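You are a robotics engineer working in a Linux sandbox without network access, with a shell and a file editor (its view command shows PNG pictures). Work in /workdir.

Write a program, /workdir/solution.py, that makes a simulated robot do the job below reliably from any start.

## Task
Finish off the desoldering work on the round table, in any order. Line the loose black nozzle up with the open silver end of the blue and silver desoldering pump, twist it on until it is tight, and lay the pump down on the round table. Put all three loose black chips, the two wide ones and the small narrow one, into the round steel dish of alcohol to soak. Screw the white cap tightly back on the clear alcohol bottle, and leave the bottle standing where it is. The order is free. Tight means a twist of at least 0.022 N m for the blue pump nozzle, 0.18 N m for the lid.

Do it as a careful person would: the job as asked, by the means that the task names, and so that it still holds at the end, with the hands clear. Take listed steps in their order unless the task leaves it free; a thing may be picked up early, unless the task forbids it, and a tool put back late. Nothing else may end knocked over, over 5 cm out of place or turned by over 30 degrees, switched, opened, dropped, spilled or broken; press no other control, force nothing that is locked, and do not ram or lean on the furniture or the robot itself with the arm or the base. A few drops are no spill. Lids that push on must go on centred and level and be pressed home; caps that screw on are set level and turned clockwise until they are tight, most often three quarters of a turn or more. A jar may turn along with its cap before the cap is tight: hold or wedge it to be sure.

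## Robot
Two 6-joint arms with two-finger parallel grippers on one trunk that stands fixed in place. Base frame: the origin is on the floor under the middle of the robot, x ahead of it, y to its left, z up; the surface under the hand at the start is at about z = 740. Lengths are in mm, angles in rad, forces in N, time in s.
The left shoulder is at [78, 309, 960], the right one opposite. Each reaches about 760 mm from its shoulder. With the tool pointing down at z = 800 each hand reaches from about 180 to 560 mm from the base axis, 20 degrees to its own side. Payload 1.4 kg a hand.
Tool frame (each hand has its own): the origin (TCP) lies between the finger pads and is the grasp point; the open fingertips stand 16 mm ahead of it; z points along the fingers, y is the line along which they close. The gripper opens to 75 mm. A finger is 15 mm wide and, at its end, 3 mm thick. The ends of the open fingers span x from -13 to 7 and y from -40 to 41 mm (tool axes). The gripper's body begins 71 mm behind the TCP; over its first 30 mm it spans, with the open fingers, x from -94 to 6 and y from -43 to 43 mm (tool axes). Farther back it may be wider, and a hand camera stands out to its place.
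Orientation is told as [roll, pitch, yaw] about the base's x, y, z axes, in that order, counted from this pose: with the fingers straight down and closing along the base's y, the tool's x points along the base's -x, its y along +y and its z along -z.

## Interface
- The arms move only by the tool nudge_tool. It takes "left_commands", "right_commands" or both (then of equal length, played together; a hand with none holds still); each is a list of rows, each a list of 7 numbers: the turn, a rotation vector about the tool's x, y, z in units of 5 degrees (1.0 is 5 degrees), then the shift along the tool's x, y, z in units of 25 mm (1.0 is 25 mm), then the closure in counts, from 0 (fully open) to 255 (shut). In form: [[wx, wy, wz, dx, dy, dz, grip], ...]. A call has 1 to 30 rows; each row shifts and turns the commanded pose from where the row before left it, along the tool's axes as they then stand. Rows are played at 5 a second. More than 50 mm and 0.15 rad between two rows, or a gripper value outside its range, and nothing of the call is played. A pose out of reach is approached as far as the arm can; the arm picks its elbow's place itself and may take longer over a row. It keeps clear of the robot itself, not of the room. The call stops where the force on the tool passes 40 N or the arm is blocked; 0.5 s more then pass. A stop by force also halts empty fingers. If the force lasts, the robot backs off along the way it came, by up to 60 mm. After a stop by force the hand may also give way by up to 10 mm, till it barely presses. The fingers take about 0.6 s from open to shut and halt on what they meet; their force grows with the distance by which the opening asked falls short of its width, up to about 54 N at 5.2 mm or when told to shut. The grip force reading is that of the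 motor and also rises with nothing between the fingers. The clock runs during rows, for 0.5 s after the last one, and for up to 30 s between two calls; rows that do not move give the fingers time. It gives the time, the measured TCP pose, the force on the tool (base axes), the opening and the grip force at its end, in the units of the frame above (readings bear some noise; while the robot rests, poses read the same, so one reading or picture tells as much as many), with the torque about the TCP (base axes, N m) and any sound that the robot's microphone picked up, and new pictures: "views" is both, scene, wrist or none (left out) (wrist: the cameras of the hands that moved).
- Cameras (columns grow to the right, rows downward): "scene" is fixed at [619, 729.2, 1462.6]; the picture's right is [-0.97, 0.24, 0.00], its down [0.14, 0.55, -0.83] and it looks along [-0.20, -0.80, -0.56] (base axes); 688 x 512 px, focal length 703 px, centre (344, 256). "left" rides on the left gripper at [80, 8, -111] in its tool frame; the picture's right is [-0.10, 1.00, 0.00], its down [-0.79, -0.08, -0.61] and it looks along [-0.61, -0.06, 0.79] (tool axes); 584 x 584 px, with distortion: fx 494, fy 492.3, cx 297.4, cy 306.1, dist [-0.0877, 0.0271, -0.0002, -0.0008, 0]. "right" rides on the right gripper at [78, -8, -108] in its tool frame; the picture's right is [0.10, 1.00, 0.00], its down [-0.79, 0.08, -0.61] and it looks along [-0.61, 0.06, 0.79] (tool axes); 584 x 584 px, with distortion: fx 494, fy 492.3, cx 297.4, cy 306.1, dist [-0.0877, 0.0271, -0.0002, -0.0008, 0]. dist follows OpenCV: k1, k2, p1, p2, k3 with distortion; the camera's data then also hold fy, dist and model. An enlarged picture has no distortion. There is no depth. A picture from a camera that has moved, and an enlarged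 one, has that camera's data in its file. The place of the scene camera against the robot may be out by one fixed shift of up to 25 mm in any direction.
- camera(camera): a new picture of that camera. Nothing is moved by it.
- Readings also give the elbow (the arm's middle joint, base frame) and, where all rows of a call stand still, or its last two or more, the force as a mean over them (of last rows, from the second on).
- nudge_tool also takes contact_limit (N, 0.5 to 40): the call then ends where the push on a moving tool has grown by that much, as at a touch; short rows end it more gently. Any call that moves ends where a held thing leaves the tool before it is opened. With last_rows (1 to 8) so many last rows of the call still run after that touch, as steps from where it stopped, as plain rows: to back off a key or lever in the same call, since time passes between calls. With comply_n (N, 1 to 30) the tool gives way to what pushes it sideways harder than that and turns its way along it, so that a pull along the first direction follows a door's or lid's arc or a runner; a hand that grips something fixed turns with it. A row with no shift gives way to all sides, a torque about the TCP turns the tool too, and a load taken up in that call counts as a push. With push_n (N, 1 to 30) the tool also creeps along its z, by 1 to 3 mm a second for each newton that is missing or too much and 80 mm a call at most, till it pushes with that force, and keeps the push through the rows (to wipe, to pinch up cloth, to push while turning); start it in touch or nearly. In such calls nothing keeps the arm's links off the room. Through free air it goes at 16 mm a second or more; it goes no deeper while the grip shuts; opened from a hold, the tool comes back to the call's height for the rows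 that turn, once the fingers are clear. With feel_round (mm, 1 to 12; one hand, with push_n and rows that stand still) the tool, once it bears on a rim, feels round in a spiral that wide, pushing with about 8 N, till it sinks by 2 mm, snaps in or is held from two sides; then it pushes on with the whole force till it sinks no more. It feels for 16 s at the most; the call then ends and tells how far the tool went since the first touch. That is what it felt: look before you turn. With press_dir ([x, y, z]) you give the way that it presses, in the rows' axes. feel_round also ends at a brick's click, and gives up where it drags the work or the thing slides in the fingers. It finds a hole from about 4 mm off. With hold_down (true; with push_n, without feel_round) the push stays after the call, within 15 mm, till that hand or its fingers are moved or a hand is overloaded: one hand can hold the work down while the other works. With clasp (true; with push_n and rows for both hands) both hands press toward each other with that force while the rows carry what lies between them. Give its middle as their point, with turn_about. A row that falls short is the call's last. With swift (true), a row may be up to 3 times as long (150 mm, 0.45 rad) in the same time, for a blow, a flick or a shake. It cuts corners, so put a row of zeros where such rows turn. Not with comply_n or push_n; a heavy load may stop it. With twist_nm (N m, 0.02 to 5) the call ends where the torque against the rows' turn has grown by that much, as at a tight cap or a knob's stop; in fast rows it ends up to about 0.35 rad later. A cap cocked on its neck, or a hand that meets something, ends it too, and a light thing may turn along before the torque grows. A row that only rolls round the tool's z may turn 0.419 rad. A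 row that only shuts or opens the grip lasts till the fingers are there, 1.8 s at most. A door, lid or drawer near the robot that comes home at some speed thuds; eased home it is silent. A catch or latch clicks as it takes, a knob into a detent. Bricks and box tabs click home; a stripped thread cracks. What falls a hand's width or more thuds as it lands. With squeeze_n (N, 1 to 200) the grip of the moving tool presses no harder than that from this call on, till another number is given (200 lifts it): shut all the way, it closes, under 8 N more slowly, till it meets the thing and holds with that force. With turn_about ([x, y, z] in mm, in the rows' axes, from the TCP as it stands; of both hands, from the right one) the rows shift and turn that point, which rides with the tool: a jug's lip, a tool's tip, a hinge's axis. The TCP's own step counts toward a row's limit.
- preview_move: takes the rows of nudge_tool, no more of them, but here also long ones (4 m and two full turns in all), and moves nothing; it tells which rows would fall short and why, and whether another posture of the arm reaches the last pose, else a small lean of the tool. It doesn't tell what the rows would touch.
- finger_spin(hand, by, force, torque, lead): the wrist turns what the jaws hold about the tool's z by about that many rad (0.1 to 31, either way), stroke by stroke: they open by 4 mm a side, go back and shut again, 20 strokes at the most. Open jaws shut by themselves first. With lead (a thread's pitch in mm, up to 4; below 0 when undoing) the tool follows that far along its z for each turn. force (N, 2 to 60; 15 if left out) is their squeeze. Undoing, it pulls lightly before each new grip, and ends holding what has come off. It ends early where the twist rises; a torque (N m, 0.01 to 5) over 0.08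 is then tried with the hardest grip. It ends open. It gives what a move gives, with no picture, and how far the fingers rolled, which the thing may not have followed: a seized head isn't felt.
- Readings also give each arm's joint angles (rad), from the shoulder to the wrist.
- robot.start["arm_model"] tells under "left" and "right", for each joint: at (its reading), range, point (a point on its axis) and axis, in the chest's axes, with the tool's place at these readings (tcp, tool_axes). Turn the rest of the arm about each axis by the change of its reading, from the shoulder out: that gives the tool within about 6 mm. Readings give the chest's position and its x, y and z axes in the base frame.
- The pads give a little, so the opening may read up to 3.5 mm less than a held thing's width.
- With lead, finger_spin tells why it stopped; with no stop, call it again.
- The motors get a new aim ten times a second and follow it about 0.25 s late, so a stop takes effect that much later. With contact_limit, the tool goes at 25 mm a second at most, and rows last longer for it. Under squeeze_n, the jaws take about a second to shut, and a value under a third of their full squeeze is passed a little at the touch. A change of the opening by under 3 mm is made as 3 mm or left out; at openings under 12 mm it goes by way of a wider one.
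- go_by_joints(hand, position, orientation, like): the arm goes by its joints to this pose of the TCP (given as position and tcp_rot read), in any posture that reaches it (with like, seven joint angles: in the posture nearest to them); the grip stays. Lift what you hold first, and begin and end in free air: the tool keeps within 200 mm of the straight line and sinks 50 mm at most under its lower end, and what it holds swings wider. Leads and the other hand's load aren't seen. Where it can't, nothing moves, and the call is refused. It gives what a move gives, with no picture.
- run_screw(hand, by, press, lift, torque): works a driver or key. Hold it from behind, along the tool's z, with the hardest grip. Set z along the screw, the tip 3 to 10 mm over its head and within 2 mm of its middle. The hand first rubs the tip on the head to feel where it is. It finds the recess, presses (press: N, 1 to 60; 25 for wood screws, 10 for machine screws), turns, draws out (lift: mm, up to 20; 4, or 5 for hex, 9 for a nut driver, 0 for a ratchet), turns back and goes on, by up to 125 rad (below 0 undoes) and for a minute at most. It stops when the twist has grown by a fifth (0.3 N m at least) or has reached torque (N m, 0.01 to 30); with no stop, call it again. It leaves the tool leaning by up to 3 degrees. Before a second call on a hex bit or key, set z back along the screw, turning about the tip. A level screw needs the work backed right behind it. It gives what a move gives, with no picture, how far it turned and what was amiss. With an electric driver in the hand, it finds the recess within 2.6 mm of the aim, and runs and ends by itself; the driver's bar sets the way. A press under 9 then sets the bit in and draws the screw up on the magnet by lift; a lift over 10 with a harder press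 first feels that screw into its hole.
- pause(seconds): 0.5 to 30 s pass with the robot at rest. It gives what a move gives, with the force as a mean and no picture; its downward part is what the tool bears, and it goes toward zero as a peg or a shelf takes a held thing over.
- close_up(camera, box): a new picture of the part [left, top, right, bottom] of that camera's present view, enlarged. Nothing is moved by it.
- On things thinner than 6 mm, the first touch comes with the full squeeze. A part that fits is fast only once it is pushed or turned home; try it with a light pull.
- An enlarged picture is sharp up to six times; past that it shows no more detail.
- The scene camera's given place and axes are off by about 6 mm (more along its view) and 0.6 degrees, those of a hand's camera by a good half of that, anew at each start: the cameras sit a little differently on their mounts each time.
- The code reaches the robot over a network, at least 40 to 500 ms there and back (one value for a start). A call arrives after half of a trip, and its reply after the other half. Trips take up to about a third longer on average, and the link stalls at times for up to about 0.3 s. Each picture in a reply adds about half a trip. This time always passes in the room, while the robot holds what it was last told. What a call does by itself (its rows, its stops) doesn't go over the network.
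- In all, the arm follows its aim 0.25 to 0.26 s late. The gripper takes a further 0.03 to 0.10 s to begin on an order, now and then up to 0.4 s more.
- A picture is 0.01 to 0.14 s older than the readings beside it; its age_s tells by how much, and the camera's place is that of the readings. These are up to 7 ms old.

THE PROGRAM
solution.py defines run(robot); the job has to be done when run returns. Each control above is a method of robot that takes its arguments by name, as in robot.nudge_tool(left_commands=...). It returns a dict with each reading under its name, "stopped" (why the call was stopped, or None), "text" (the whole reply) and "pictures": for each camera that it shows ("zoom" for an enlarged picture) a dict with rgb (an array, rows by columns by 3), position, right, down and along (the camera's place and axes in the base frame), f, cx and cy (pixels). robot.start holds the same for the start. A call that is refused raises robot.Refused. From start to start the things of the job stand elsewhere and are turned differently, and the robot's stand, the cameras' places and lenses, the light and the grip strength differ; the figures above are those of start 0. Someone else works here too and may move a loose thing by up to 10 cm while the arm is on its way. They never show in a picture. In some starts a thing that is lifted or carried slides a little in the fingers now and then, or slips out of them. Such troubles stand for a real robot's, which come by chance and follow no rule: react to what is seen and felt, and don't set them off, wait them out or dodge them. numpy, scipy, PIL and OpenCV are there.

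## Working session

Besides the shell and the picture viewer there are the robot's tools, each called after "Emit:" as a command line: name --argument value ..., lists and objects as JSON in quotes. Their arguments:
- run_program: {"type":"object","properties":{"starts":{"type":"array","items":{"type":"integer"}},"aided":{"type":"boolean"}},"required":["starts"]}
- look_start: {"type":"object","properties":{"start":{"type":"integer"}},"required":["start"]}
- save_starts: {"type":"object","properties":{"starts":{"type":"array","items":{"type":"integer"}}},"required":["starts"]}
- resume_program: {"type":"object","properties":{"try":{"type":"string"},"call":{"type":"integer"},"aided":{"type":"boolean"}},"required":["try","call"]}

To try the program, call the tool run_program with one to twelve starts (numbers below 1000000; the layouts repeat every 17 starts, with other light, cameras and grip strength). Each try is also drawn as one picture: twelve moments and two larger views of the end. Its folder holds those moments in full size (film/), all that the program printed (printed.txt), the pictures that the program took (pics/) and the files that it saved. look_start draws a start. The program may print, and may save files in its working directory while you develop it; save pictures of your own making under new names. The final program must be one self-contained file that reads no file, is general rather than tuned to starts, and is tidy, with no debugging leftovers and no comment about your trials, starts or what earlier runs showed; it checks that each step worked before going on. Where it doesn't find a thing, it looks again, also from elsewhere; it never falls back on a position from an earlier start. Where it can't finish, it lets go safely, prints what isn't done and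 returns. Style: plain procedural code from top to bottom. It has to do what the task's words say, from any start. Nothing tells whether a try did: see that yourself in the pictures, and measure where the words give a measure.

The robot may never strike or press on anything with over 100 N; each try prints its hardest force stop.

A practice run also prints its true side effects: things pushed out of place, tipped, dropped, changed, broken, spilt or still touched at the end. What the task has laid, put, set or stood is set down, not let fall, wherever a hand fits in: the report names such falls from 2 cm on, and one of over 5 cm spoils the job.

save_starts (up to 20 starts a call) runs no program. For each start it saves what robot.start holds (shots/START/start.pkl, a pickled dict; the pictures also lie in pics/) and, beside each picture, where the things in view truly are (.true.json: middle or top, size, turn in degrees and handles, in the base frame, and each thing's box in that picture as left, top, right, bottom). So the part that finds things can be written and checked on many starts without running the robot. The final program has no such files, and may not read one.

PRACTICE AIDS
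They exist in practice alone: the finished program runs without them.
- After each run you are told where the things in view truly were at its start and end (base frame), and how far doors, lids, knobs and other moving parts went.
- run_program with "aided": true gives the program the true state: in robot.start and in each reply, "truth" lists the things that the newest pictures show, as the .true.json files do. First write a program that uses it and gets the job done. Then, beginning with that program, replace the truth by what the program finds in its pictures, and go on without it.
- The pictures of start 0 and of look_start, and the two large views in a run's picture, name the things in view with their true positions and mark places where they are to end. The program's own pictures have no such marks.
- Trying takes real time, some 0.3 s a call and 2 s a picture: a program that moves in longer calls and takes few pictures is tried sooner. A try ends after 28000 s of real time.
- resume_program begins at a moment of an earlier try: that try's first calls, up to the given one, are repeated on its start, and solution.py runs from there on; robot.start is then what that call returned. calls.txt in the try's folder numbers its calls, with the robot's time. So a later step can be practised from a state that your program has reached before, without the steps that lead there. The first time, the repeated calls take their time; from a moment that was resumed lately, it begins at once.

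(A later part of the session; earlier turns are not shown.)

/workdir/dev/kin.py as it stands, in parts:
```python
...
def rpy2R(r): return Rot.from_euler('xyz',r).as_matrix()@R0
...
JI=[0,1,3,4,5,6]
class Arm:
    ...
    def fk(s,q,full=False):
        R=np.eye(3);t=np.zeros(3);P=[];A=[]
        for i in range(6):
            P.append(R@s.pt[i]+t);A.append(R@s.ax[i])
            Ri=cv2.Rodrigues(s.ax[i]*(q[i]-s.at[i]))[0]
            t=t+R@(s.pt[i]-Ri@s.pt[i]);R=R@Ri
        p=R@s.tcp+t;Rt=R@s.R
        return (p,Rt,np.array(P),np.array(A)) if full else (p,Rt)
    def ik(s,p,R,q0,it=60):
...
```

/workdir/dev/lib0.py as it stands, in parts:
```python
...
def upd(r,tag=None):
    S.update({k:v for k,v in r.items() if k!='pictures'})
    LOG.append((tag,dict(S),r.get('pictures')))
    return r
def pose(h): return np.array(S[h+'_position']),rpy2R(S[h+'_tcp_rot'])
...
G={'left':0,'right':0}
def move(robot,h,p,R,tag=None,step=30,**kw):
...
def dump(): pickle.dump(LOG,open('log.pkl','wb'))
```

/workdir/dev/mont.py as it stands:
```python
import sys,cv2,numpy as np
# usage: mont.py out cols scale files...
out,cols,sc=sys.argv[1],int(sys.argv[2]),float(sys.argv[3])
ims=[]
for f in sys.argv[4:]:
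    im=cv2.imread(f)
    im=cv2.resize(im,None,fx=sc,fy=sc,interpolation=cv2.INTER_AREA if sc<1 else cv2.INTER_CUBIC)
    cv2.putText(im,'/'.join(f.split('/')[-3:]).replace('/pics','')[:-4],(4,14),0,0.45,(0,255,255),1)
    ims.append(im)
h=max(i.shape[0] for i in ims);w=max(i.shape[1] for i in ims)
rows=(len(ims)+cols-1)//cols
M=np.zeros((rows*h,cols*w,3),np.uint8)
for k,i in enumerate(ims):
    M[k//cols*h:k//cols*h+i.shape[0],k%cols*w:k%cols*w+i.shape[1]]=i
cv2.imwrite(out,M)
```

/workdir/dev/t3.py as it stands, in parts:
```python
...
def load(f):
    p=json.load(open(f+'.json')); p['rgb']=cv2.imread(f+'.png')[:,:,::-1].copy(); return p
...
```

```bash
cd /workdir; cat > dev/reg.py <<'E'
import numpy as np, cv2, pickle, time
from scipy.spatial.transform import Rotation as Rot
from scipy.optimize import least_squares
np.set_printoptions(precision=2,suppress=True,linewidth=200)
TZ=740.
def rv(v): return cv2.Rodrigues(np.asarray(v,float))[0]
def logR(R): return Rot.from_matrix(R).as_rotvec()
def view(p):
    U,_,V=np.linalg.svd(np.array([p['right'],p['down'],p['along']]).T)
    return dict(rgb=p['rgb'],C=np.array(p['position'],float),R=U@V,K=np.array([[p['f'],0,p['cx']],[0,p.get('fy',p['f']),p['cy']],[0,0,1.]]),dist=np.array(p.get('dist',np.zeros(5)),float))
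def project(v,X):
    c=(X-v['C'])@v['R']; z=np.maximum(c[...,2],1e-3); x=c[...,0]/z;y=c[...,1]/z
    k1,k2,p1,p2,_=v['dist']
    if k1:
        r2=np.minimum(x*x+y*y,2.0); f=1+k1*r2+k2*r2*r2
        x,y=x*f+2*p1*x*y+p2*(r2+2*x*x),y*f+p1*(r2+2*y*y)+2*p2*x*y
    K=v['K']
    return np.stack([K[0,0]*x+K[0,2],K[1,1]*y+K[1,2]],-1)
def ortho(v,o,shape,res,z=TZ,img=None):
    X=np.empty((*shape,3),np.float32);X[...,0]=(o[0]+res*np.arange(shape[0]))[:,None];X[...,1]=o[1]+res*np.arange(shape[1]);X[...,2]=z
    uv=project(v,X).astype(np.float32)
    return cv2.remap(v['rgb'] if img is None else img,uv[...,0],uv[...,1],cv2.INTER_LINEAR)
def blur(a,s): return cv2.GaussianBlur(a,(0,0),s)
def texture(rgb,res):
    o=rgb.astype(np.float32)
    g=np.log(o.mean(2)+5)
    s=blur(g,0.9/res)
    edge=np.abs(s-blur(g,2.5/res))
    b=blur(o,1/res)
    m=(edge<0.06)&(b.mean(2)>45)&(b[...,0]>b[...,2])
    k=2*int(1.5/res)+1
    m=cv2.erode(m.astype(np.uint8),np.ones((k,k))).astype(np.float32)
    def nb(a,s): return blur(a*m,s)/(blur(m,s)+1e-4)
    hp=(nb(g,0.5/res)-nb(g,2.5/res))*m
    return hp/np.sqrt(nb(hp*hp,4/res)+1e-6)*m,m
RES=0.6;O=np.array([140.,-420.]);SH=(1200,1400)
def make_map(views):
    T=np.zeros(SH,np.float32);M=np.zeros(SH,np.float32)
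    for v in views:
        t,m=texture(ortho(v,O,SH,RES),RES); T=np.where(m>0,t,T);M=np.maximum(M,m)
    return T,M
def matches(v,mp,sr,h=18,step=24,nmax=200):
    T,M=mp
    c=v['C'];lo=np.clip(((c[:2]-330-O)/RES).astype(int),0,SH);hi=np.clip(((c[:2]+330-O)/RES).astype(int),0,SH)
    inside=ortho(v,O+lo*RES,tuple((hi-lo)//8),RES*8).max(2)>45
    inside&=M[lo[0]:hi[0]:8,lo[1]:hi[1]:8][:inside.shape[0],:inside.shape[1]]>0
    if inside.sum()<20: return np.zeros((0,3)),np.zeros((0,3))
    ii=np.argwhere(inside)*8; lo,hi=lo+ii.min(0),lo+ii.max(0)
    t,m=texture(ortho(v,O+lo*RES,tuple(hi-lo),RES),RES)
    cov=cv2.blur(m,(2*h,2*h))
    pts=[(i,j) for i in range(h,t.shape[0]-h,step) for j in range(h,t.shape[1]-h,step) if cov[i,j]>0.75]
    if len(pts)>nmax: pts=[pts[k] for k in np.linspace(0,len(pts)-1,nmax).astype(int)]
    A=[];B=[]
    for i,j in pts:
        a,b=lo[0]+i,lo[1]+j
        if min(a,b)<h+sr or a+h+sr>SH[0] or b+h+sr>SH[1]: continue
        c=cv2.matchTemplate(T[a-h-sr:a+h+sr,b-h-sr:b+h+sr],t[i-h:i+h,j-h:j+h],cv2.TM_CCORR)/(4*h*h)
        k,l=np.unravel_index(c.argmax(),c.shape)
        if c[k,l]<0.25 or min(k,l)==0 or max(k,l)==2*sr: continue
        dk=0.5*(c[k+1,l]-c[k-1,l])/(2*c[k,l]-c[k+1,l]-c[k-1,l]);dl=0.5*(c[k,l+1]-c[k,l-1])/(2*c[k,l]-c[k,l+1]-c[k,l-1])
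        A.append([*(O+RES*np.array([a-.5,b-.5])),TZ]);B.append([*(O+RES*np.array([a-.5+k+dk-sr,b-.5+l+dl-sr])),TZ])
    return np.array(A).reshape(-1,3),np.array(B).reshape(-1,3)
def moved(v,x): return dict(v,C=v['C']+x[:3],R=rv(x[3:]/300)@v['R'])
def register(v,mp,verbose=False):
    v0=v
    for sr,tol in ((80,2.5),(10,1.0),(3,0.6)):
        A,B=matches(v,mp,sr,nmax=80 if sr>20 else 200)
        if len(A)<8: return None
        H,ok=cv2.findHomography(A[:,:2],B[:,:2],cv2.RANSAC,tol,maxIters=5000)
        if H is None or ok.sum()<8: return None
        ok=ok.ravel()>0; uv=project(v,A[ok]);B=B[ok]
        r=least_squares(lambda x:np.r_[(project(moved(v,x),B)-uv).ravel(),x*0.02],np.zeros(6),loss='soft_l1',f_scale=0.5)
        v=moved(v,r.x)
        if verbose: print('   ',sr,len(A),ok.sum(),np.std(r.fun).round(2),r.x)
    v['uv']=uv;v['X']=B;v['rms']=np.std(r.fun)
    return v
if __name__=='__main__':
  for s in (2,4,10):
    L=pickle.load(open(f'../runs/004_start{s}/log.pkl','rb'))
    sv=[view(list(p.values())[0]) for tag,st,p in L if tag in('scene','tile')]
    t=time.time();mp=make_map(sv);print('map',time.time()-t)
    cv2.imwrite(f'map{s}.png',np.clip(128+50*mp[0],0,255))
    out=[]
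    for tag,st,pics in L[1:]:
        if tag=='b':
            h=list(pics)[0];v=view(pics[h]);t=time.time();w=register(v,mp)
            if w is None: print(h,'fail');continue
            print(h,len(w['uv']),round(w['rms'],2),w['C']-v['C'],np.degrees(logR(w['R']@v['R'].T)),round(time.time()-t,2))
            w.pop('rgb');v.pop('rgb');out.append((h,st,v,w))
    sv[0].pop('rgb')
    pickle.dump((L[0][1],sv[0],out),open(f'reg{s}.pkl','wb'))
E
cd dev; python3 reg.py
```

```text
map 0.9588699340820312
right 133 0.42 [  3.95 -12.43 -10.19] [ 2.3  -0.25 -0.11] 0.3
right 132 0.49 [ 3.6  -9.91 -9.93] [ 1.72 -0.45 -0.31] 0.33
right 137 0.59 [  4.33  -9.47 -12.53] [ 1.31  0.4  -0.22] 0.34
right 180 0.64 [  2.87  -9.94 -11.78] [ 0.75  0.36 -0.39] 0.4
right 134 0.64 [  4.26 -10.    -9.98] [ 0.97  0.36 -0.27] 0.29
right 132 0.46 [  7.19 -10.46 -10.94] [ 0.7   0.87 -0.35] 0.23
right 131 0.58 [  3.12 -13.66  -4.28] [2.46 0.33 0.23] 0.25
right 126 0.32 [  5.53  -7.09 -10.05] [1.45 0.2  0.76] 0.24
right 114 0.45 [  4.89  -9.31 -12.54] [1.53 0.42 0.17] 0.31
right 164 0.43 [  4.23  -6.08 -10.04] [ 1.27 -0.36 -0.32] 0.39
right 136 0.51 [  5.82 -13.2  -11.47] [ 1.82  0.47 -0.15] 0.44
left 134 0.55 [  5.98 -23.96   2.27] [3.52 2.58 4.87] 0.65
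left 147 0.58 [  6.69 -14.97   2.59] [3.89 2.56 4.63] 0.44
left 137 0.82 [  7.97 -14.37   1.36] [4.79 0.89 4.14] 0.43
left 168 0.73 [12.42  3.39 -1.17] [4.36 1.43 4.58] 0.32
left 137 0.97 [10.99  4.82 -0.51] [4.29 1.93 4.53] 0.3
left 173 0.73 [10.79  2.53 -2.74] [4.11 1.64 4.29] 0.33
left 146 0.52 [  6.72 -11.62  -8.8 ] [2.86 1.08 4.12] 0.41
left 84 0.34 [  5.95 -12.99  -5.87] [1.82 1.72 4.41] 0.33
left 151 0.64 [ 6.31 -4.58 -2.47] [3.41 3.28 4.58] 0.39
left 84 0.31 [ 0.7  -5.34 -2.87] [2.36 3.56 4.86] 0.25
left fail
map 0.7804186344146729
right 177 0.32 [ 18.23 -30.74  -0.91] [-1.43  2.66  1.51] 0.32
right 130 0.34 [ 12.26 -27.73  -2.18] [-2.07  4.04  1.87] 0.32
right 131 0.39 [ 15.57 -29.45  -3.39] [-2.1   1.78  1.34] 0.34
right 170 0.39 [ 20.99 -34.51  -2.7 ] [-2.35  1.56  1.87] 0.37
right 135 0.43 [ 19.91 -33.78  -0.21] [-2.31  1.87  1.91] 0.27
right 99 0.34 [ 17.22 -30.5   -2.85] [-2.74  1.12  1.32] 0.19
right 141 0.36 [ 13.14 -31.14  -5.69] [-2.54  2.54  1.88] 0.24
right 147 0.51 [ 10.48 -27.44  -0.49] [-1.86  3.26  1.3 ] 0.25
right fail
right 189 0.45 [ 23.43 -26.85   2.22] [-0.78  0.18  1.98] 0.3
right 174 0.39 [ 20.19 -31.81   0.92] [-2.36  2.34  1.51] 0.26
left 161 0.23 [ 16.38 -26.53  -8.21] [-1.05  2.4   0.38] 0.28
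left 163 0.43 [ 17.82 -24.34  -9.38] [-0.51  2.42  0.37] 0.28
left 167 0.41 [ 21.28 -24.63  -9.31] [-0.11  2.47  0.58] 0.27
left 112 0.27 [ 14.26 -24.46 -16.97] [0.18 2.31 0.71] 0.16
left 93 0.35 [ 15.18 -26.28 -13.37] [0.45 2.31 0.35] 0.15
left 107 0.28 [ 14.15 -25.51 -17.09] [-0.02  2.21  0.41] 0.16
left 159 0.44 [ 14.15 -19.79  -7.26] [-0.01  2.77 -0.11] 0.27
left 118 0.3 [ 12.78 -21.82  -6.21] [-0.57  2.47  0.32] 0.22
left 164 0.24 [ 10.31 -26.51 -15.32] [-0.87  2.49  0.52] 0.23
left 95 0.17 [ 19.79 -21.    -8.65] [ 1.03  2.23 -0.94] 0.16
left fail
map 0.543576717376709
right 126 0.53 [ -6.54 -14.06  -6.02] [ 3.15 -3.74 -1.47] 0.23
right 117 0.65 [ -6.07 -13.17  -5.08] [ 2.86 -4.06 -1.42] 0.26
right 128 1.01 [-11.25  -9.92  -3.99] [ 3.11 -2.86 -1.95] 0.26
right 158 0.53 [-10.93  -9.33  -3.83] [ 3.43 -1.93 -1.62] 0.23
right 116 0.47 [-9.77 -8.48 -2.8 ] [ 3.43 -2.14 -1.63] 0.19
right 48 0.34 [-13.53 -11.85   1.12] [ 2.98 -1.84 -2.04] 0.09
right 90 0.28 [ -5.81 -17.84   3.87] [ 3.22 -3.16 -0.97] 0.15
right 83 0.36 [-6.64 -6.23  0.36] [ 3.08 -2.46 -0.98] 0.19
right 101 0.39 [ 0.1  -4.45  9.7 ] [ 5.23 -6.95 -1.59] 0.34
right 144 0.45 [-20.26 -13.79  -9.46] [ 2.22 -3.39 -1.92] 0.22
right 111 0.48 [ -8.64 -14.41  -6.45] [ 4.74 -2.77 -0.84] 0.22
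left 131 0.51 [  4.15 -12.45  11.4 ] [ 2.4   3.54 -0.19] 0.24
left 149 0.79 [  5.83 -10.99   8.28] [ 3.56  2.93 -0.16] 0.26
left 156 0.59 [  5.46 -10.38   5.55] [ 4.18  1.67 -0.14] 0.25
left 83 0.49 [23.73 -4.83 -0.46] [ 3.92  3.94 -0.42] 0.12
left 57 0.5 [17.48 -0.75 -0.67] [ 4.01  3.25 -0.36] 0.1
left 86 0.49 [22.56 -4.53 -0.97] [ 4.    3.82 -0.45] 0.12
left 134 0.64 [-0.6  -9.32 -3.14] [ 3.23  2.46 -0.45] 0.25
left 145 0.55 [  0.06 -10.8    0.14] [ 2.27  2.88 -0.2 ] 0.24
left 173 0.57 [14.62 -4.42  1.7 ] [ 2.48  4.28 -0.41] 0.23
left 143 0.33 [0.95 0.05 0.49] [4.89 2.6  0.05] 0.22
left fail[ WARN:0@2.105] global loadsave.cpp:1063 imwrite_ Unsupported depth image for selected encoder is fallbacked to CV_8U.
```

```bash
cd /workdir; cat > dev/t4.py <<'E'
from reg import *
from kin import Arm,JI,rpy2R
def rays(v,uv):
    n=cv2.undistortPoints(uv.reshape(-1,1,2).astype(float),v['K'],v['dist']).reshape(-1,2)
    return np.c_[n,np.ones(len(n))]@v['R'].T
def onplane(v,uv,z=TZ):
    d=rays(v,uv);return v['C']+d*((z-v['C'][2])/d[:,2])[:,None]
from scipy.sparse import lil_matrix
for s in (2,4,10):
    st,sv,out=pickle.load(open(f'reg{s}.pkl','rb'))
    out=[o for o in out if not(s==10 and abs(o[1]['right_tcp_rot'][1]-0.3)<0.05)]
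    su=[project(sv,w['X']) for h,_,v,w in out]
    n=len(out)
    def res(x):
        S=moved(sv,x[:6]);r=[x[[0,1,2,5]]*10]
        for i,(h,_,v,w) in enumerate(out):
            r.append((project(moved(w,x[6+6*i:12+6*i]),onplane(S,su[i]))-w['uv']).ravel())
        return np.concatenate(r)
    sp=lil_matrix((len(res(np.zeros(6+6*n))),6+6*n));sp[:,:6]=1;k=4
    for i in range(n): sp[k:k+2*len(su[i]),6+6*i:12+6*i]=1;k+=2*len(su[i])
    r=least_squares(res,np.zeros(6+6*n),jac_sparsity=sp,loss='soft_l1',f_scale=0.5,tr_options=dict(atol=1e-10,btol=1e-10))
    print(s,'scene tilt',np.degrees(r.x[3:6]/300),'rms',r.fun.std())
    W=[moved(o[3],r.x[6+6*i:12+6*i]) for i,o in enumerate(out)]
    arms={h:Arm(st,h) for h in('left','right')}
    mount={}
    for h in arms:
        v=view(st['pictures'][h]);R=rpy2R(st[h+'_tcp_rot']);mount[h]=(R.T@(v['C']-st[h+'_position']),R.T@v['R'])
    def grav(a,q):
        p,R,P,A=a.fk(q,True)
        com=[P[1]*.5+P[2]*.5,P[2]*.5+P[3]*.5,P[4],P[5],p+R@[-44,0,-90]];m=[1.5,1.0,.45,.4,.7]
        return np.array([sum(A[j]@np.cross(com[k]-P[j],[0,0,-9.81e-3*m[k]]) for k in range(max(0,j-1),5)) for j in range(6)])
    for mode in ('off','off+comp','off+comp+gain','off+comp+geo'):
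        def res2(x,show=False):
            sc,dx,dy,dz=x[:4];r=[[sc/0.1,dz/5]]
            for hi,h in enumerate(('left','right')):
                y=x[4+36*hi:40+36*hi]
                r+=[y[:6]/0.05,y[6:9]/2.5,y[9:12]/0.005,y[12:18]/(0.02 if 'comp' in mode else 1e-7),y[18:24]/(0.03 if 'gain' in mode else 1e-7),y[24:36]/(np.array([3,3,3,.02,.02,.02]*2) if 'geo' in mode else 1e-7)]
                for (hh,ss,v,_),w in zip(out,W):
                    if hh!=h: continue
                    a=arms[h];q=np.array(ss[h+'_joint angles'])[JI]
                    q,_=a.ik(np.array(ss[h+'_position']),rpy2R(ss[h+'_tcp_rot']),q) if 'q' not in ss else (ss['q'],0); ss['q']=q
                    if 'g' not in ss: ss['g']=grav(a,q)
                    p,R=a.fk(q+y[:6]+y[12:18]*ss['g']+y[18:24]*(q-a.at))
                    p=a.pt[0]+rv(y[27:30])@(p-a.pt[0])+y[24:27];R=rv(y[27:30])@R
                    p=p+R@y[30:33];R=R@rv(y[33:36])
                    C=p+R@(mount[h][0]+y[6:9]);Rc=R@rv(y[9:12])@mount[h][1]
                    Cw=(w['C']-[400,0,TZ])*(1+sc)+[400+dx,dy,TZ+dz]
                    Rz=rv([0,0,x[-1]]);Cw=Rz@(Cw-[400,0,0])+[400,0,0]
                    e=np.r_[Cw-C,np.degrees(logR(Rz@w['R']@Rc.T))]
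                    if show: print('    ',h,e,q)
                    r.append(e/[1,1,1,.2,.2,.2])
            return np.concatenate(r)
        r2=least_squares(res2,np.zeros(77),x_scale='jac')
        print(mode,'cost',round(r2.cost,1),r2.x[:4]*[100,1,1,1])
        for hi in (0,1):
            y=r2.x[4+36*hi:40+36*hi];print('   off',np.degrees(y[:6]),'mount',y[6:9],'comp',np.degrees(y[12:18]),'gain',y[18:24]*100)
        if mode=='off+comp' and s==2: res2(r2.x,True)
E
cd dev; time python3 t4.py
```

```text
2 scene tilt [ 0.64  0.32 -0.  ] rms 0.15599499791781013Traceback (most recent call last):
  File "/workdir/dev/t4.py", line 27, in <module>
    v=view(st['pictures'][h]);R=rpy2R(st[h+'_tcp_rot']);mount[h]=(R.T@(v['C']-st[h+'_position']),R.T@v['R'])
           ~~^^^^^^^^^^^^
KeyError: 'pictures'

real	0m1.939s
user	0m1.247s
sys	0m0.077s
```

```bash
cd /workdir/dev; sed -i "s/^    out=\[o for o in out if not/    st=pickle.load(open(f'..\/shots\/{s}\/start.pkl','rb'))\n&/" t4.py; time python3 t4.py
```

```text
2 scene tilt [ 0.64  0.32 -0.  ] rms 0.15599499791781013
off cost 48.9 [-0.91 -5.22  1.83 -0.29]
   off [-1.37 -0.29  1.72  2.32  1.63  4.24] mount [ 3.62  1.12 -1.05] comp [ 0.  0.  0.  0.  0. -0.] gain [-0.  0.  0. -0. -0. -0.]
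   off [ 0.69  0.18  0.64 -0.92 -1.84 -0.09] mount [ 0.86 -0.81  3.33] comp [0. 0. 0. 0. 0. 0.] gain [-0.  0. -0. -0. -0. -0.]
off+comp cost 36.1 [-1.05 -6.22  2.2   0.95]
   off [-1.32 -1.23  1.94  2.61  1.65  4.36] mount [3.4  1.06 0.73] comp [ 0.    0.07 -0.07  0.73  0.28 -0.  ] gain [-0.  0. -0. -0. -0. -0.]
   off [ 0.81 -0.41  1.56 -0.76 -1.87 -0.03] mount [ 0.89 -0.85  4.19] comp [-0.    0.04 -0.21  0.82  0.57  0.  ] gain [-0.  0. -0. -0. -0. -0.]
     left [ 1.68  0.02  0.79 -0.19 -0.14  0.09] [0.33 0.29 1.49 1.36 1.57 0.03]
     left [ 0.05  0.15  0.19  0.   -0.01  0.11] [ 0.56  0.61  1.09  1.43  1.57 -0.04]
     left [ 0.13 -0.03 -0.29  0.24 -0.31 -0.09] [0.73 0.73 1.08 1.49 1.55 0.12]
     left [-0.31  0.72 -0.6   0.21 -0.05  0.19] [ 0.92  0.67  1.16  1.37  1.56 -1.07]
     left [ 0.62  1.06  0.25  0.2  -0.03  0.14] [ 0.92  0.68  1.46  0.97  1.56 -1.08]
     left [-1.48 -0.93 -1.33  0.04 -0.07 -0.18] [ 0.91  0.67  1.18  1.32  1.57 -1.09]
     left [-1.33 -0.61  0.21  0.04 -0.   -0.28] [0.54 0.7  1.07 1.37 1.57 1.13]
     left [ 0.1  -0.19  1.57 -0.13 -0.02 -0.09] [0.32 0.7  1.04 1.36 1.57 0.93]
     left [-0.19  0.8  -0.31 -0.18  0.03  0.21] [ 0.5   0.73  1.06  1.39  1.56 -1.09]
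     left [ 0.75  0.38 -0.31  0.02  0.04 -0.18] [0.74 0.34 1.69 0.51 1.64 0.1 ]
     right [ 0.64 -1.32  0.42  0.17  0.05 -0.07] [0.26 0.42 1.61 1.1  1.57 0.26]
     right [ 0.24 -0.31  0.14 -0.07 -0.24  0.02] [0.26 1.   0.8  1.53 1.53 0.26]
     right [-0.26 -0.37 -0.82  0.02  0.19 -0.07] [ 0.5   0.92  0.84  1.39  1.56 -0.3 ]
     right [-0.56 -0.52 -0.64 -0.29  0.07 -0.04] [ 0.73  0.64  1.27  1.23  1.57 -0.08]
     right [-0.08  0.33  0.47 -0.14 -0.04  0.06] [ 0.66  0.64  1.6   0.88  1.57 -0.13]
     right [ 0.73 -0.63 -0.22 -0.03 -0.   -0.24] [ 0.76  0.57  1.79  0.8   1.57 -1.24]
     right [-0.07 -0.81  0.4   0.01  0.02  0.17] [0.41 0.4  1.86 0.88 1.57 1.2 ]
     right [-1.22  1.96  0.55  0.06 -0.2   0.15] [ 0.33  0.85  1.08  0.8   1.55 -0.06]
     right [-0.69  0.01 -0.62  0.1   0.06  0.02] [ 0.44  1.14  0.39  1.51  1.58 -0.05]
     right [ 0.38  1.12  0.21 -0.06 -0.17  0.06] [ 0.3   0.71  1.24  1.32  1.2  -0.32]
     right [ 0.89 -0.82 -0.08  0.05  0.   -0.07] [ 0.58  0.57  1.45  1.11  1.96 -0.02]
off+comp+gain cost 30.2 [-1.35 -6.8   3.45  2.11]
   off [-1.64 -0.85  1.59  2.55  1.62  4.51] mount [3.61 1.12 0.78] comp [ 0.    0.   -0.01  0.21  0.15 -0.  ] gain [ 0.39  0.29 -0.89 -1.49 -0.87 -0.32]
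   off [ 1.03  0.47  0.84 -0.77 -1.87  0.  ] mount [ 0.43 -0.98  3.91] comp [ 0.   -0.05 -0.1   0.51  0.1   0.  ] gain [-0.71  0.38 -0.68 -0.87 -0.62 -0.18]
off+comp+geo cost 23.2 [-0.61 -6.8   1.73 -0.99]
   off [-0.9   0.28  0.72  2.78  1.2   3.93] mount [1.55 0.39 0.38] comp [0.   0.05 0.04 0.65 0.19 0.  ] gain [ 0. -0. -0. -0. -0. -0.]
   off [ 0.89  0.05  1.07 -0.72 -2.18  0.12] mount [ 0.38 -0.55  1.94] comp [-0.    0.04 -0.15  0.79  0.72  0.  ] gain [-0.  0.  0. -0. -0. -0.]
4 scene tilt [ 0.21  0.64 -0.  ] rms 0.1526689032764491
off cost 156.6 [ 1.57 -2.27 21.18 -0.47]
   off [-0.19  0.62  0.12  1.31 -1.48 -1.47] mount [-2.57  2.63  1.61] comp [ 0.  0.  0.  0.  0. -0.] gain [-0. -0.  0. -0. -0. -0.]
   off [-0.45  0.09  0.4   2.4   0.97 -0.78] mount [ 1.07 -1.57  0.06] comp [-0.  0.  0.  0.  0. -0.] gain [-0.  0. -0. -0. -0. -0.]
off+comp cost 133.2 [ 1.34 -3.69 20.89  2.4 ]
   off [-0.05  0.04  0.55  1.72 -1.46 -1.33] mount [-2.83  2.57  2.46] comp [-0.    0.03 -0.13  0.55  0.21 -0.  ] gain [-0. -0.  0. -0. -0. -0.]
   off [-0.36 -1.51  1.23  2.95  0.95 -0.68] mount [ 0.81 -1.44  1.84] comp [-0.    0.11 -0.21  1.16  1.15 -0.  ] gain [-0.  0.  0. -0. -0. -0.]
off+comp+gain cost 122.1 [ 1.47 -4.24 21.07  4.  ]
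   off [-0.3  -0.51  0.84  2.12 -1.49 -1.19] mount [-2.23  2.59  2.11] comp [-0.    0.1  -0.24  0.36  0.11 -0.  ] gain [ 0.46 -0.45  0.36 -0.46 -0.69 -0.46]
   off [-0.34 -0.23 -1.11  3.27  0.95 -0.78] mount [ 0.86 -1.28  2.15] comp [-0.   -0.12  0.23  0.53  0.22 -0.  ] gain [-0.1   3.32  0.29 -1.16 -1.36 -0.41]
off+comp+geo cost 120.8 [ 1.56 -4.78 20.33  1.44]
   off [ 0.07  0.74 -0.2   1.9  -1.99 -1.18] mount [-1.26  1.22  1.15] comp [-0.    0.02 -0.04  0.48  0.17 -0.  ] gain [-0. -0. -0. -0. -0. -0.]
   off [-0.22 -0.66  0.81  3.12  0.56 -0.63] mount [ 0.1  -0.9   0.89] comp [ 0.    0.13 -0.14  1.13  1.76 -0.  ] gain [-0.  0.  0. -0. -0. -0.]
10 scene tilt [-0.11 -0.77 -0.  ] rms 0.1701517070587281
off cost 391.7 [  0.55 -11.61  19.92   3.32]
   off [-1.82  1.02 -0.53  3.65  0.69 -0.43] mount [ 4.68  0.88 -4.06] comp [ 0.  0.  0.  0. -0.  0.] gain [-0.  0.  0. -0.  0. -0.]
   off [ 1.23 -2.62  2.41 -2.94 -1.27  1.27] mount [-2.69 -0.67 -2.34] comp [-0. -0.  0.  0.  0. -0.] gain [ 0. -0.  0. -0. -0. -0.]
off+comp cost 312.7 [ 0.31 -9.53 23.85 -9.65]
   off [-2.33  0.27  0.09  1.68  0.73 -0.64] mount [4.56 1.11 1.56] comp [0.   0.07 0.24 0.44 0.03 0.01] gain [-0.  0.  0. -0.  0. -0.]
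   off [ 1.64  3.53 -3.76 -4.77 -1.11  1.4 ] mount [-1.96 -0.8  -1.19] comp [-0.   -0.41  1.23 -0.35  0.53 -0.  ] gain [-0. -0.  0. -0. -0. -0.]
off+comp+gain cost 259.7 [  0.39 -10.22  22.11  -1.44]
   off [-1.85 -0.25 -0.01  3.33  0.69 -0.5 ] mount [ 4.46  0.96 -0.21] comp [0.   0.12 0.03 0.14 0.02 0.01] gain [-0.37  0.42  1.6  -0.36  0.18 -0.2 ]
   off [ 1.48 -5.08  0.95 -3.62 -1.23  1.31] mount [-2.16 -1.02 -0.81] comp [ 0.    0.64  0.15 -1.13  0.11 -0.  ] gain [  0.29 -11.85  -1.34  -3.68  -0.66  -0.16]
off+comp+geo cost 268.9 [  0.07 -10.32  23.97  -7.54]
   off [-2.45  1.3   0.42  1.96 -0.42 -0.87] mount [1.28 0.62 0.38] comp [ 0.    0.03  0.23  0.37  0.3  -0.  ] gain [-0.  0. -0.  0. -0. -0.]
   off [ 1.32  3.58 -3.36 -5.01 -0.66  0.94] mount [-1.21  0.36 -0.51] comp [-0.   -0.43  1.21 -0.32  0.59 -0.  ] gain [-0. -0.  0. -0. -0. -0.]
real	1m15.219s
user	1m17.206s
sys	0m0.258s
```

```bash
cd /workdir; cat > dev/e3.py <<'E'
def run(robot):
    upd(robot.start,'start')
    move(robot,'left',[230,420,1030],rpy2R([0,0,0]),'away')
    p=robot.start['pictures']['scene']
    def proj(X):
        d=np.array(X)-p['position']; z=d@p['along']
        return np.array([d@p['right']/z*p['f']+p['cx'],d@p['down']/z*p['f']+p['cy']])
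    h='right'
    for P,rp,g in [([400,-100,860],[0,0,0.3],0),([400,-100,880],[-0.5,0,0.2],100),([400,-100,860],[0,0,1.8],0),([400,-100,860],[0,0,1.8],255),([400,-100,860],[0,0,-1.2],180)]:
        G[h]=g;move(robot,h,P,rpy2R(rp),'b')
        u=proj(pose(h)[0]+[0,0,45]); upd(robot.close_up(camera='scene',box=[max(0,int(u[0]-110)),max(0,int(u[1]-82)),min(688,int(u[0]+110)),min(512,int(u[1]+82))]),'tile')
        if g in(0,255): upd(robot.close_up(camera='right',box=[150,190,470,350]),'tips')
    dump()
E
cat dev/lib0.py dev/e3.py > solution.py
```

```text
(no output)
```

Emit:
run_program --starts '[2]' --aided true

```text
start 2: the program ran to its end; ended at 19 s after 14 calls; force stops 0; side effects: none; picture: runs/005_start2/film.png
truly, at the start (base frame, mm): alcohol bottle middle [402.0, 195.0, 806.0], turned 1.0 degrees; salvaged KVM3618T driver chip middle [372.0, -81.0, 742.0], turned 101.0 degrees; wash dish middle [481.0, -99.0, 763.0], turned -45.0 degrees; salvaged KVM3618 driver chip middle [408.0, -202.0, 742.0], turned -112.0 degrees; logic chip middle [383.0, -3.0, 743.0], turned -127.0 degrees; blue desoldering pump middle [348.0, 21.0, 750.0], turned -52.0 degrees; round table top [495.0, 0.0, 740.0], turned -45.0 degrees; blue pump nozzle middle [297.0, -85.0, 753.0], turned -45.0 degrees; blue pump release button middle [360.0, 30.0, 761.0], slid to -0.0 (shut 0.0, open 2.0); lid middle [255.0, 71.0, 748.0], turned -45.0 degrees; blue pump plunger middle [399.0, 60.0, 753.0], slid to -0.0 (shut 0.0, open 26.0); blue soldering iron middle [588.0, -197.0, 755.0], turned -97.0 degrees; white pocket screwdriver middle [615.0, -74.0, 746.0], turned 174.0 degrees; newspaper middle [586.0, 100.0, 744.0], its own corners [[427.0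, 76.0, 740.0], [454.0, 46.0, 740.0], [652.0, 227.0, 740.0], [626.0, 256.0, 740.0]], 57% lying open
truly, at the end (base frame, mm): alcohol bottle middle [402.0, 195.0, 806.0], turned 1.0 degrees; salvaged KVM3618T driver chip middle [372.0, -81.0, 742.0], turned 101.0 degrees; wash dish middle [481.0, -99.0, 763.0], turned -45.0 degrees; salvaged KVM3618 driver chip middle [408.0, -202.0, 742.0], turned -112.0 degrees; logic chip middle [383.0, -3.0, 743.0], turned -127.0 degrees; blue desoldering pump middle [348.0, 21.0, 750.0], turned -52.0 degrees; round table top [495.0, 0.0, 740.0], turned -45.0 degrees; blue pump nozzle middle [297.0, -85.0, 753.0], turned -45.0 degrees; blue pump plunger middle [399.0, 60.0, 753.0], slid to -0.0 (shut 0.0, open 26.0); white pocket screwdriver middle [615.0, -74.0, 746.0], turned 174.0 degrees; lid middle [255.0, 71.0, 748.0], turned -45.0 degrees; blue soldering iron middle [588.0, -197.0, 755.0], turned -97.0 degrees; newspaper middle [586.0, 100.0, 744.0], its own corners [[427.0, 76.0, 740.0], [454.0, 46.0, 740.0], [652.0, 227.0, 740.0], [626.0, 256.0, 740.0]], 57% lying open; set square middle [695.0, -33.0, 741.0], turned -45.0 degrees; blue iron cord middle [718.0, -343.0, 744.0]
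truly, parts that move: blue pump release button slides from 0 (shut) to 2 (open) mm: -0 at the start, -0 to -0 on the way, -0 at the end; blue pump plunger slides from 0 (shut) to 26 (open) mm: -0 at the start, -0 to -0 on the way, -0 at the end
```

```bash
cd /workdir; python3 dev/mont.py dev/v.png 3 1 $(ls runs/005*/pics/*zoom.png | sed -n '1p;3p;4p;6p;7p;8p')
```

```text
(no output)
```

View /workdir/dev/v.png

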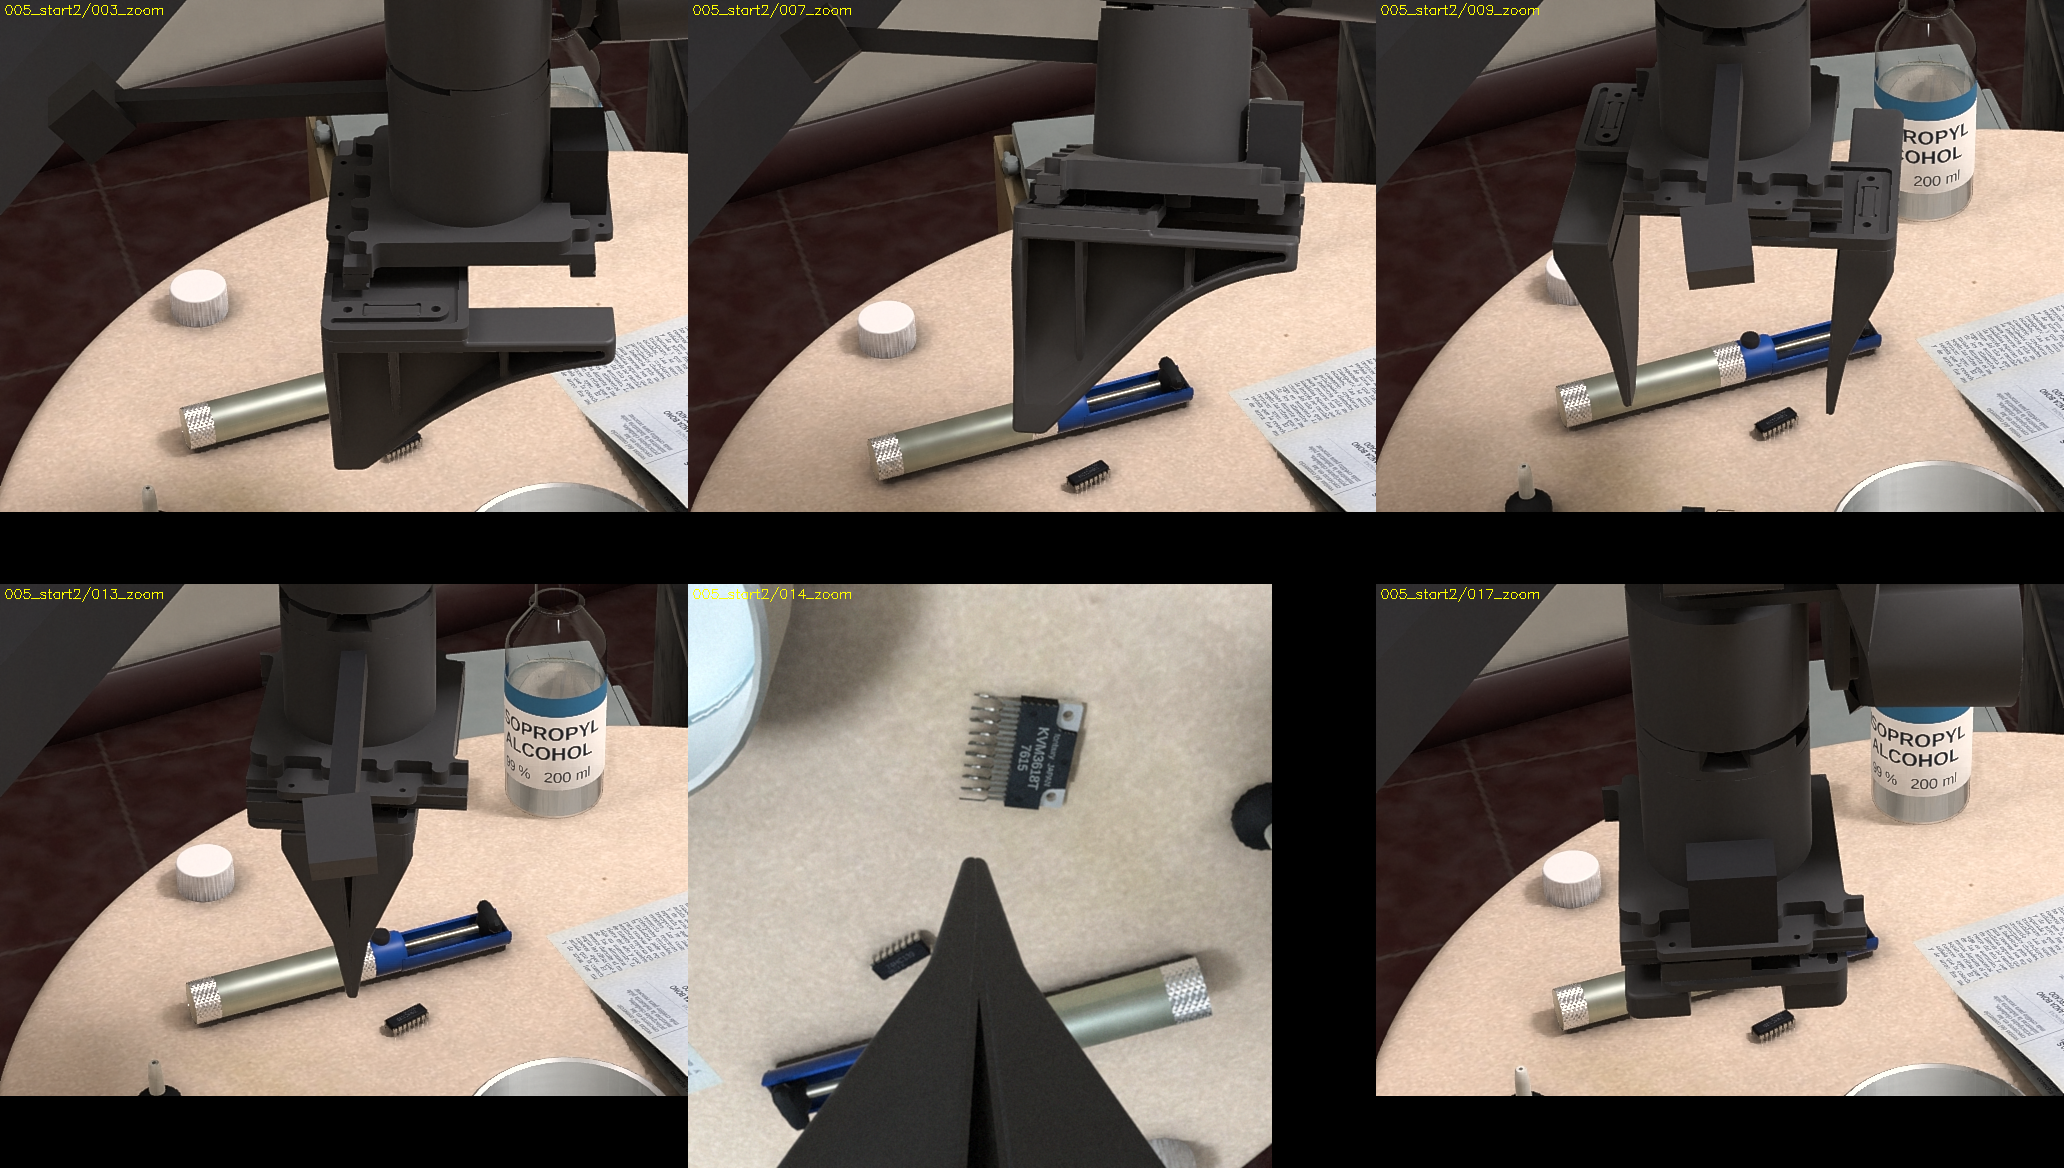

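```bash
cd /workdir/dev; cat > t5.py <<'E'
from reg import *
from kin import rpy2R
L=pickle.load(open('../runs/005_start2/log.pkl','rb'))
T=[(st,view(p['zoom'])) for tag,st,p in L if tag=='tile']
def back(k,uvs,axis,val,anchor_uv,anchor):
    st,v=T[k];R=rpy2R(st['right_tcp_rot']);p=np.array(st['right_position'])
    def f(uv,val):
        d=R.T@(v['R']@np.linalg.inv(v['K'])@[*uv,1]);c=R.T@(v['C']-p)
        return c+d*(val-c[axis])/d[axis]
    a=f(anchor_uv,anchor[axis])
    print('anchor',a,st['right_grip_width'])
    for uv,vv in zip(uvs,val): print(uv,f(uv,vv)-a+anchor)
# side view, near finger
back(1,[(1045-688,432),(1110-688,372),(1170-688,312),(1230-688,282),(1296-688,270),(1296-688,240),(1013-688,265),(1016-688,205),(822-688,42),(778-688,37),(1303-688,102),(1250-688,30),(1098-688,30)],1,[-25,-25,-25,-27,-30,-45,-45,-45,-8,-8,0,0,0],(1016-688,432),np.array([7,-25,16]))
# front view, open
back(2,[(1832-1376,413),(1840-1376,365),(1895-1376,270),(1896-1376,235),(1838-1376,250),(1610-1376,358),(1555-1376,255),(1632-1376,220)],0,[7]*8,(1629-1376,405),np.array([7,39,16]))
for s in range(17):
    st=pickle.load(open(f'../shots/{s}/start.pkl','rb'))
    for h in('left','right'):
        v=view(st['pictures'][h]);R=rpy2R(st[h+'_tcp_rot'])
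        if s<3: print(s,h,R.T@(v['C']-st[h+'_position']),(R.T@v['R']).T.ravel()*100)
E
python3 t5.py
```

```text
anchor [  3.72 -25.    24.36] 46.0
(357, 432) [ -3.59 -25.    15.44]
(422, 372) [-26.43 -25.    -7.73]
(482, 312) [-47.29 -25.   -30.64]
(542, 282) [-68.5  -27.   -42.79]
(608, 270) [-91.88 -30.   -48.59]
(608, 240) [-91.39 -45.   -60.86]
(325, 265) [  7.46 -45.   -47.4 ]
(328, 205) [  7.14 -45.   -68.61]
(134, 42) [  86.56   -8.   -122.36]
(90, 37) [ 103.11   -8.   -123.54]
(615, 102) [ -91.79    0.   -107.42]
(562, 30) [ -71.14    0.   -133.12]
(410, 30) [ -14.9     0.   -130.86]
anchor [ 7.   37.82 21.88] 75.0
(456, 413) [  7.   -39.54  16.57]
(464, 365) [  7.   -42.68  -6.95]
(519, 270) [  7.   -63.   -51.92]
(520, 235) [  7.   -63.18 -67.53]
(462, 250) [  7.   -42.08 -60.1 ]
(234, 358) [ 7.   44.99 -6.69]
(179, 255) [  7.    62.49 -53.96]
(256, 220) [  7.    32.99 -70.64]
0 left [  80.33    7.98 -110.68] [ -9.85  99.51   0.16 -78.76  -7.7  -61.14 -60.83  -6.15  79.13]
0 right [  78.38   -8.16 -108.2 ] [  9.61  99.54   0.13 -78.76   7.68 -61.13 -60.86   5.77  79.14]
1 left [  80.03    7.57 -109.67] [ -9.92  99.51   0.01 -78.7   -7.83 -61.19 -60.89  -6.08  79.09]
1 right [  80.58   -6.64 -111.08] [  9.63  99.54   0.1  -78.77   7.68 -61.13 -60.85   5.81  79.14]
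2 left [  80.21    7.86 -110.87] [ -9.92  99.51  -0.03 -78.63  -7.86 -61.28 -60.98  -6.05  79.02]
2 right [  80.86   -8.46 -111.24] [  9.74  99.52   0.12 -78.75   7.78 -61.15 -60.86   5.86  79.13]
```

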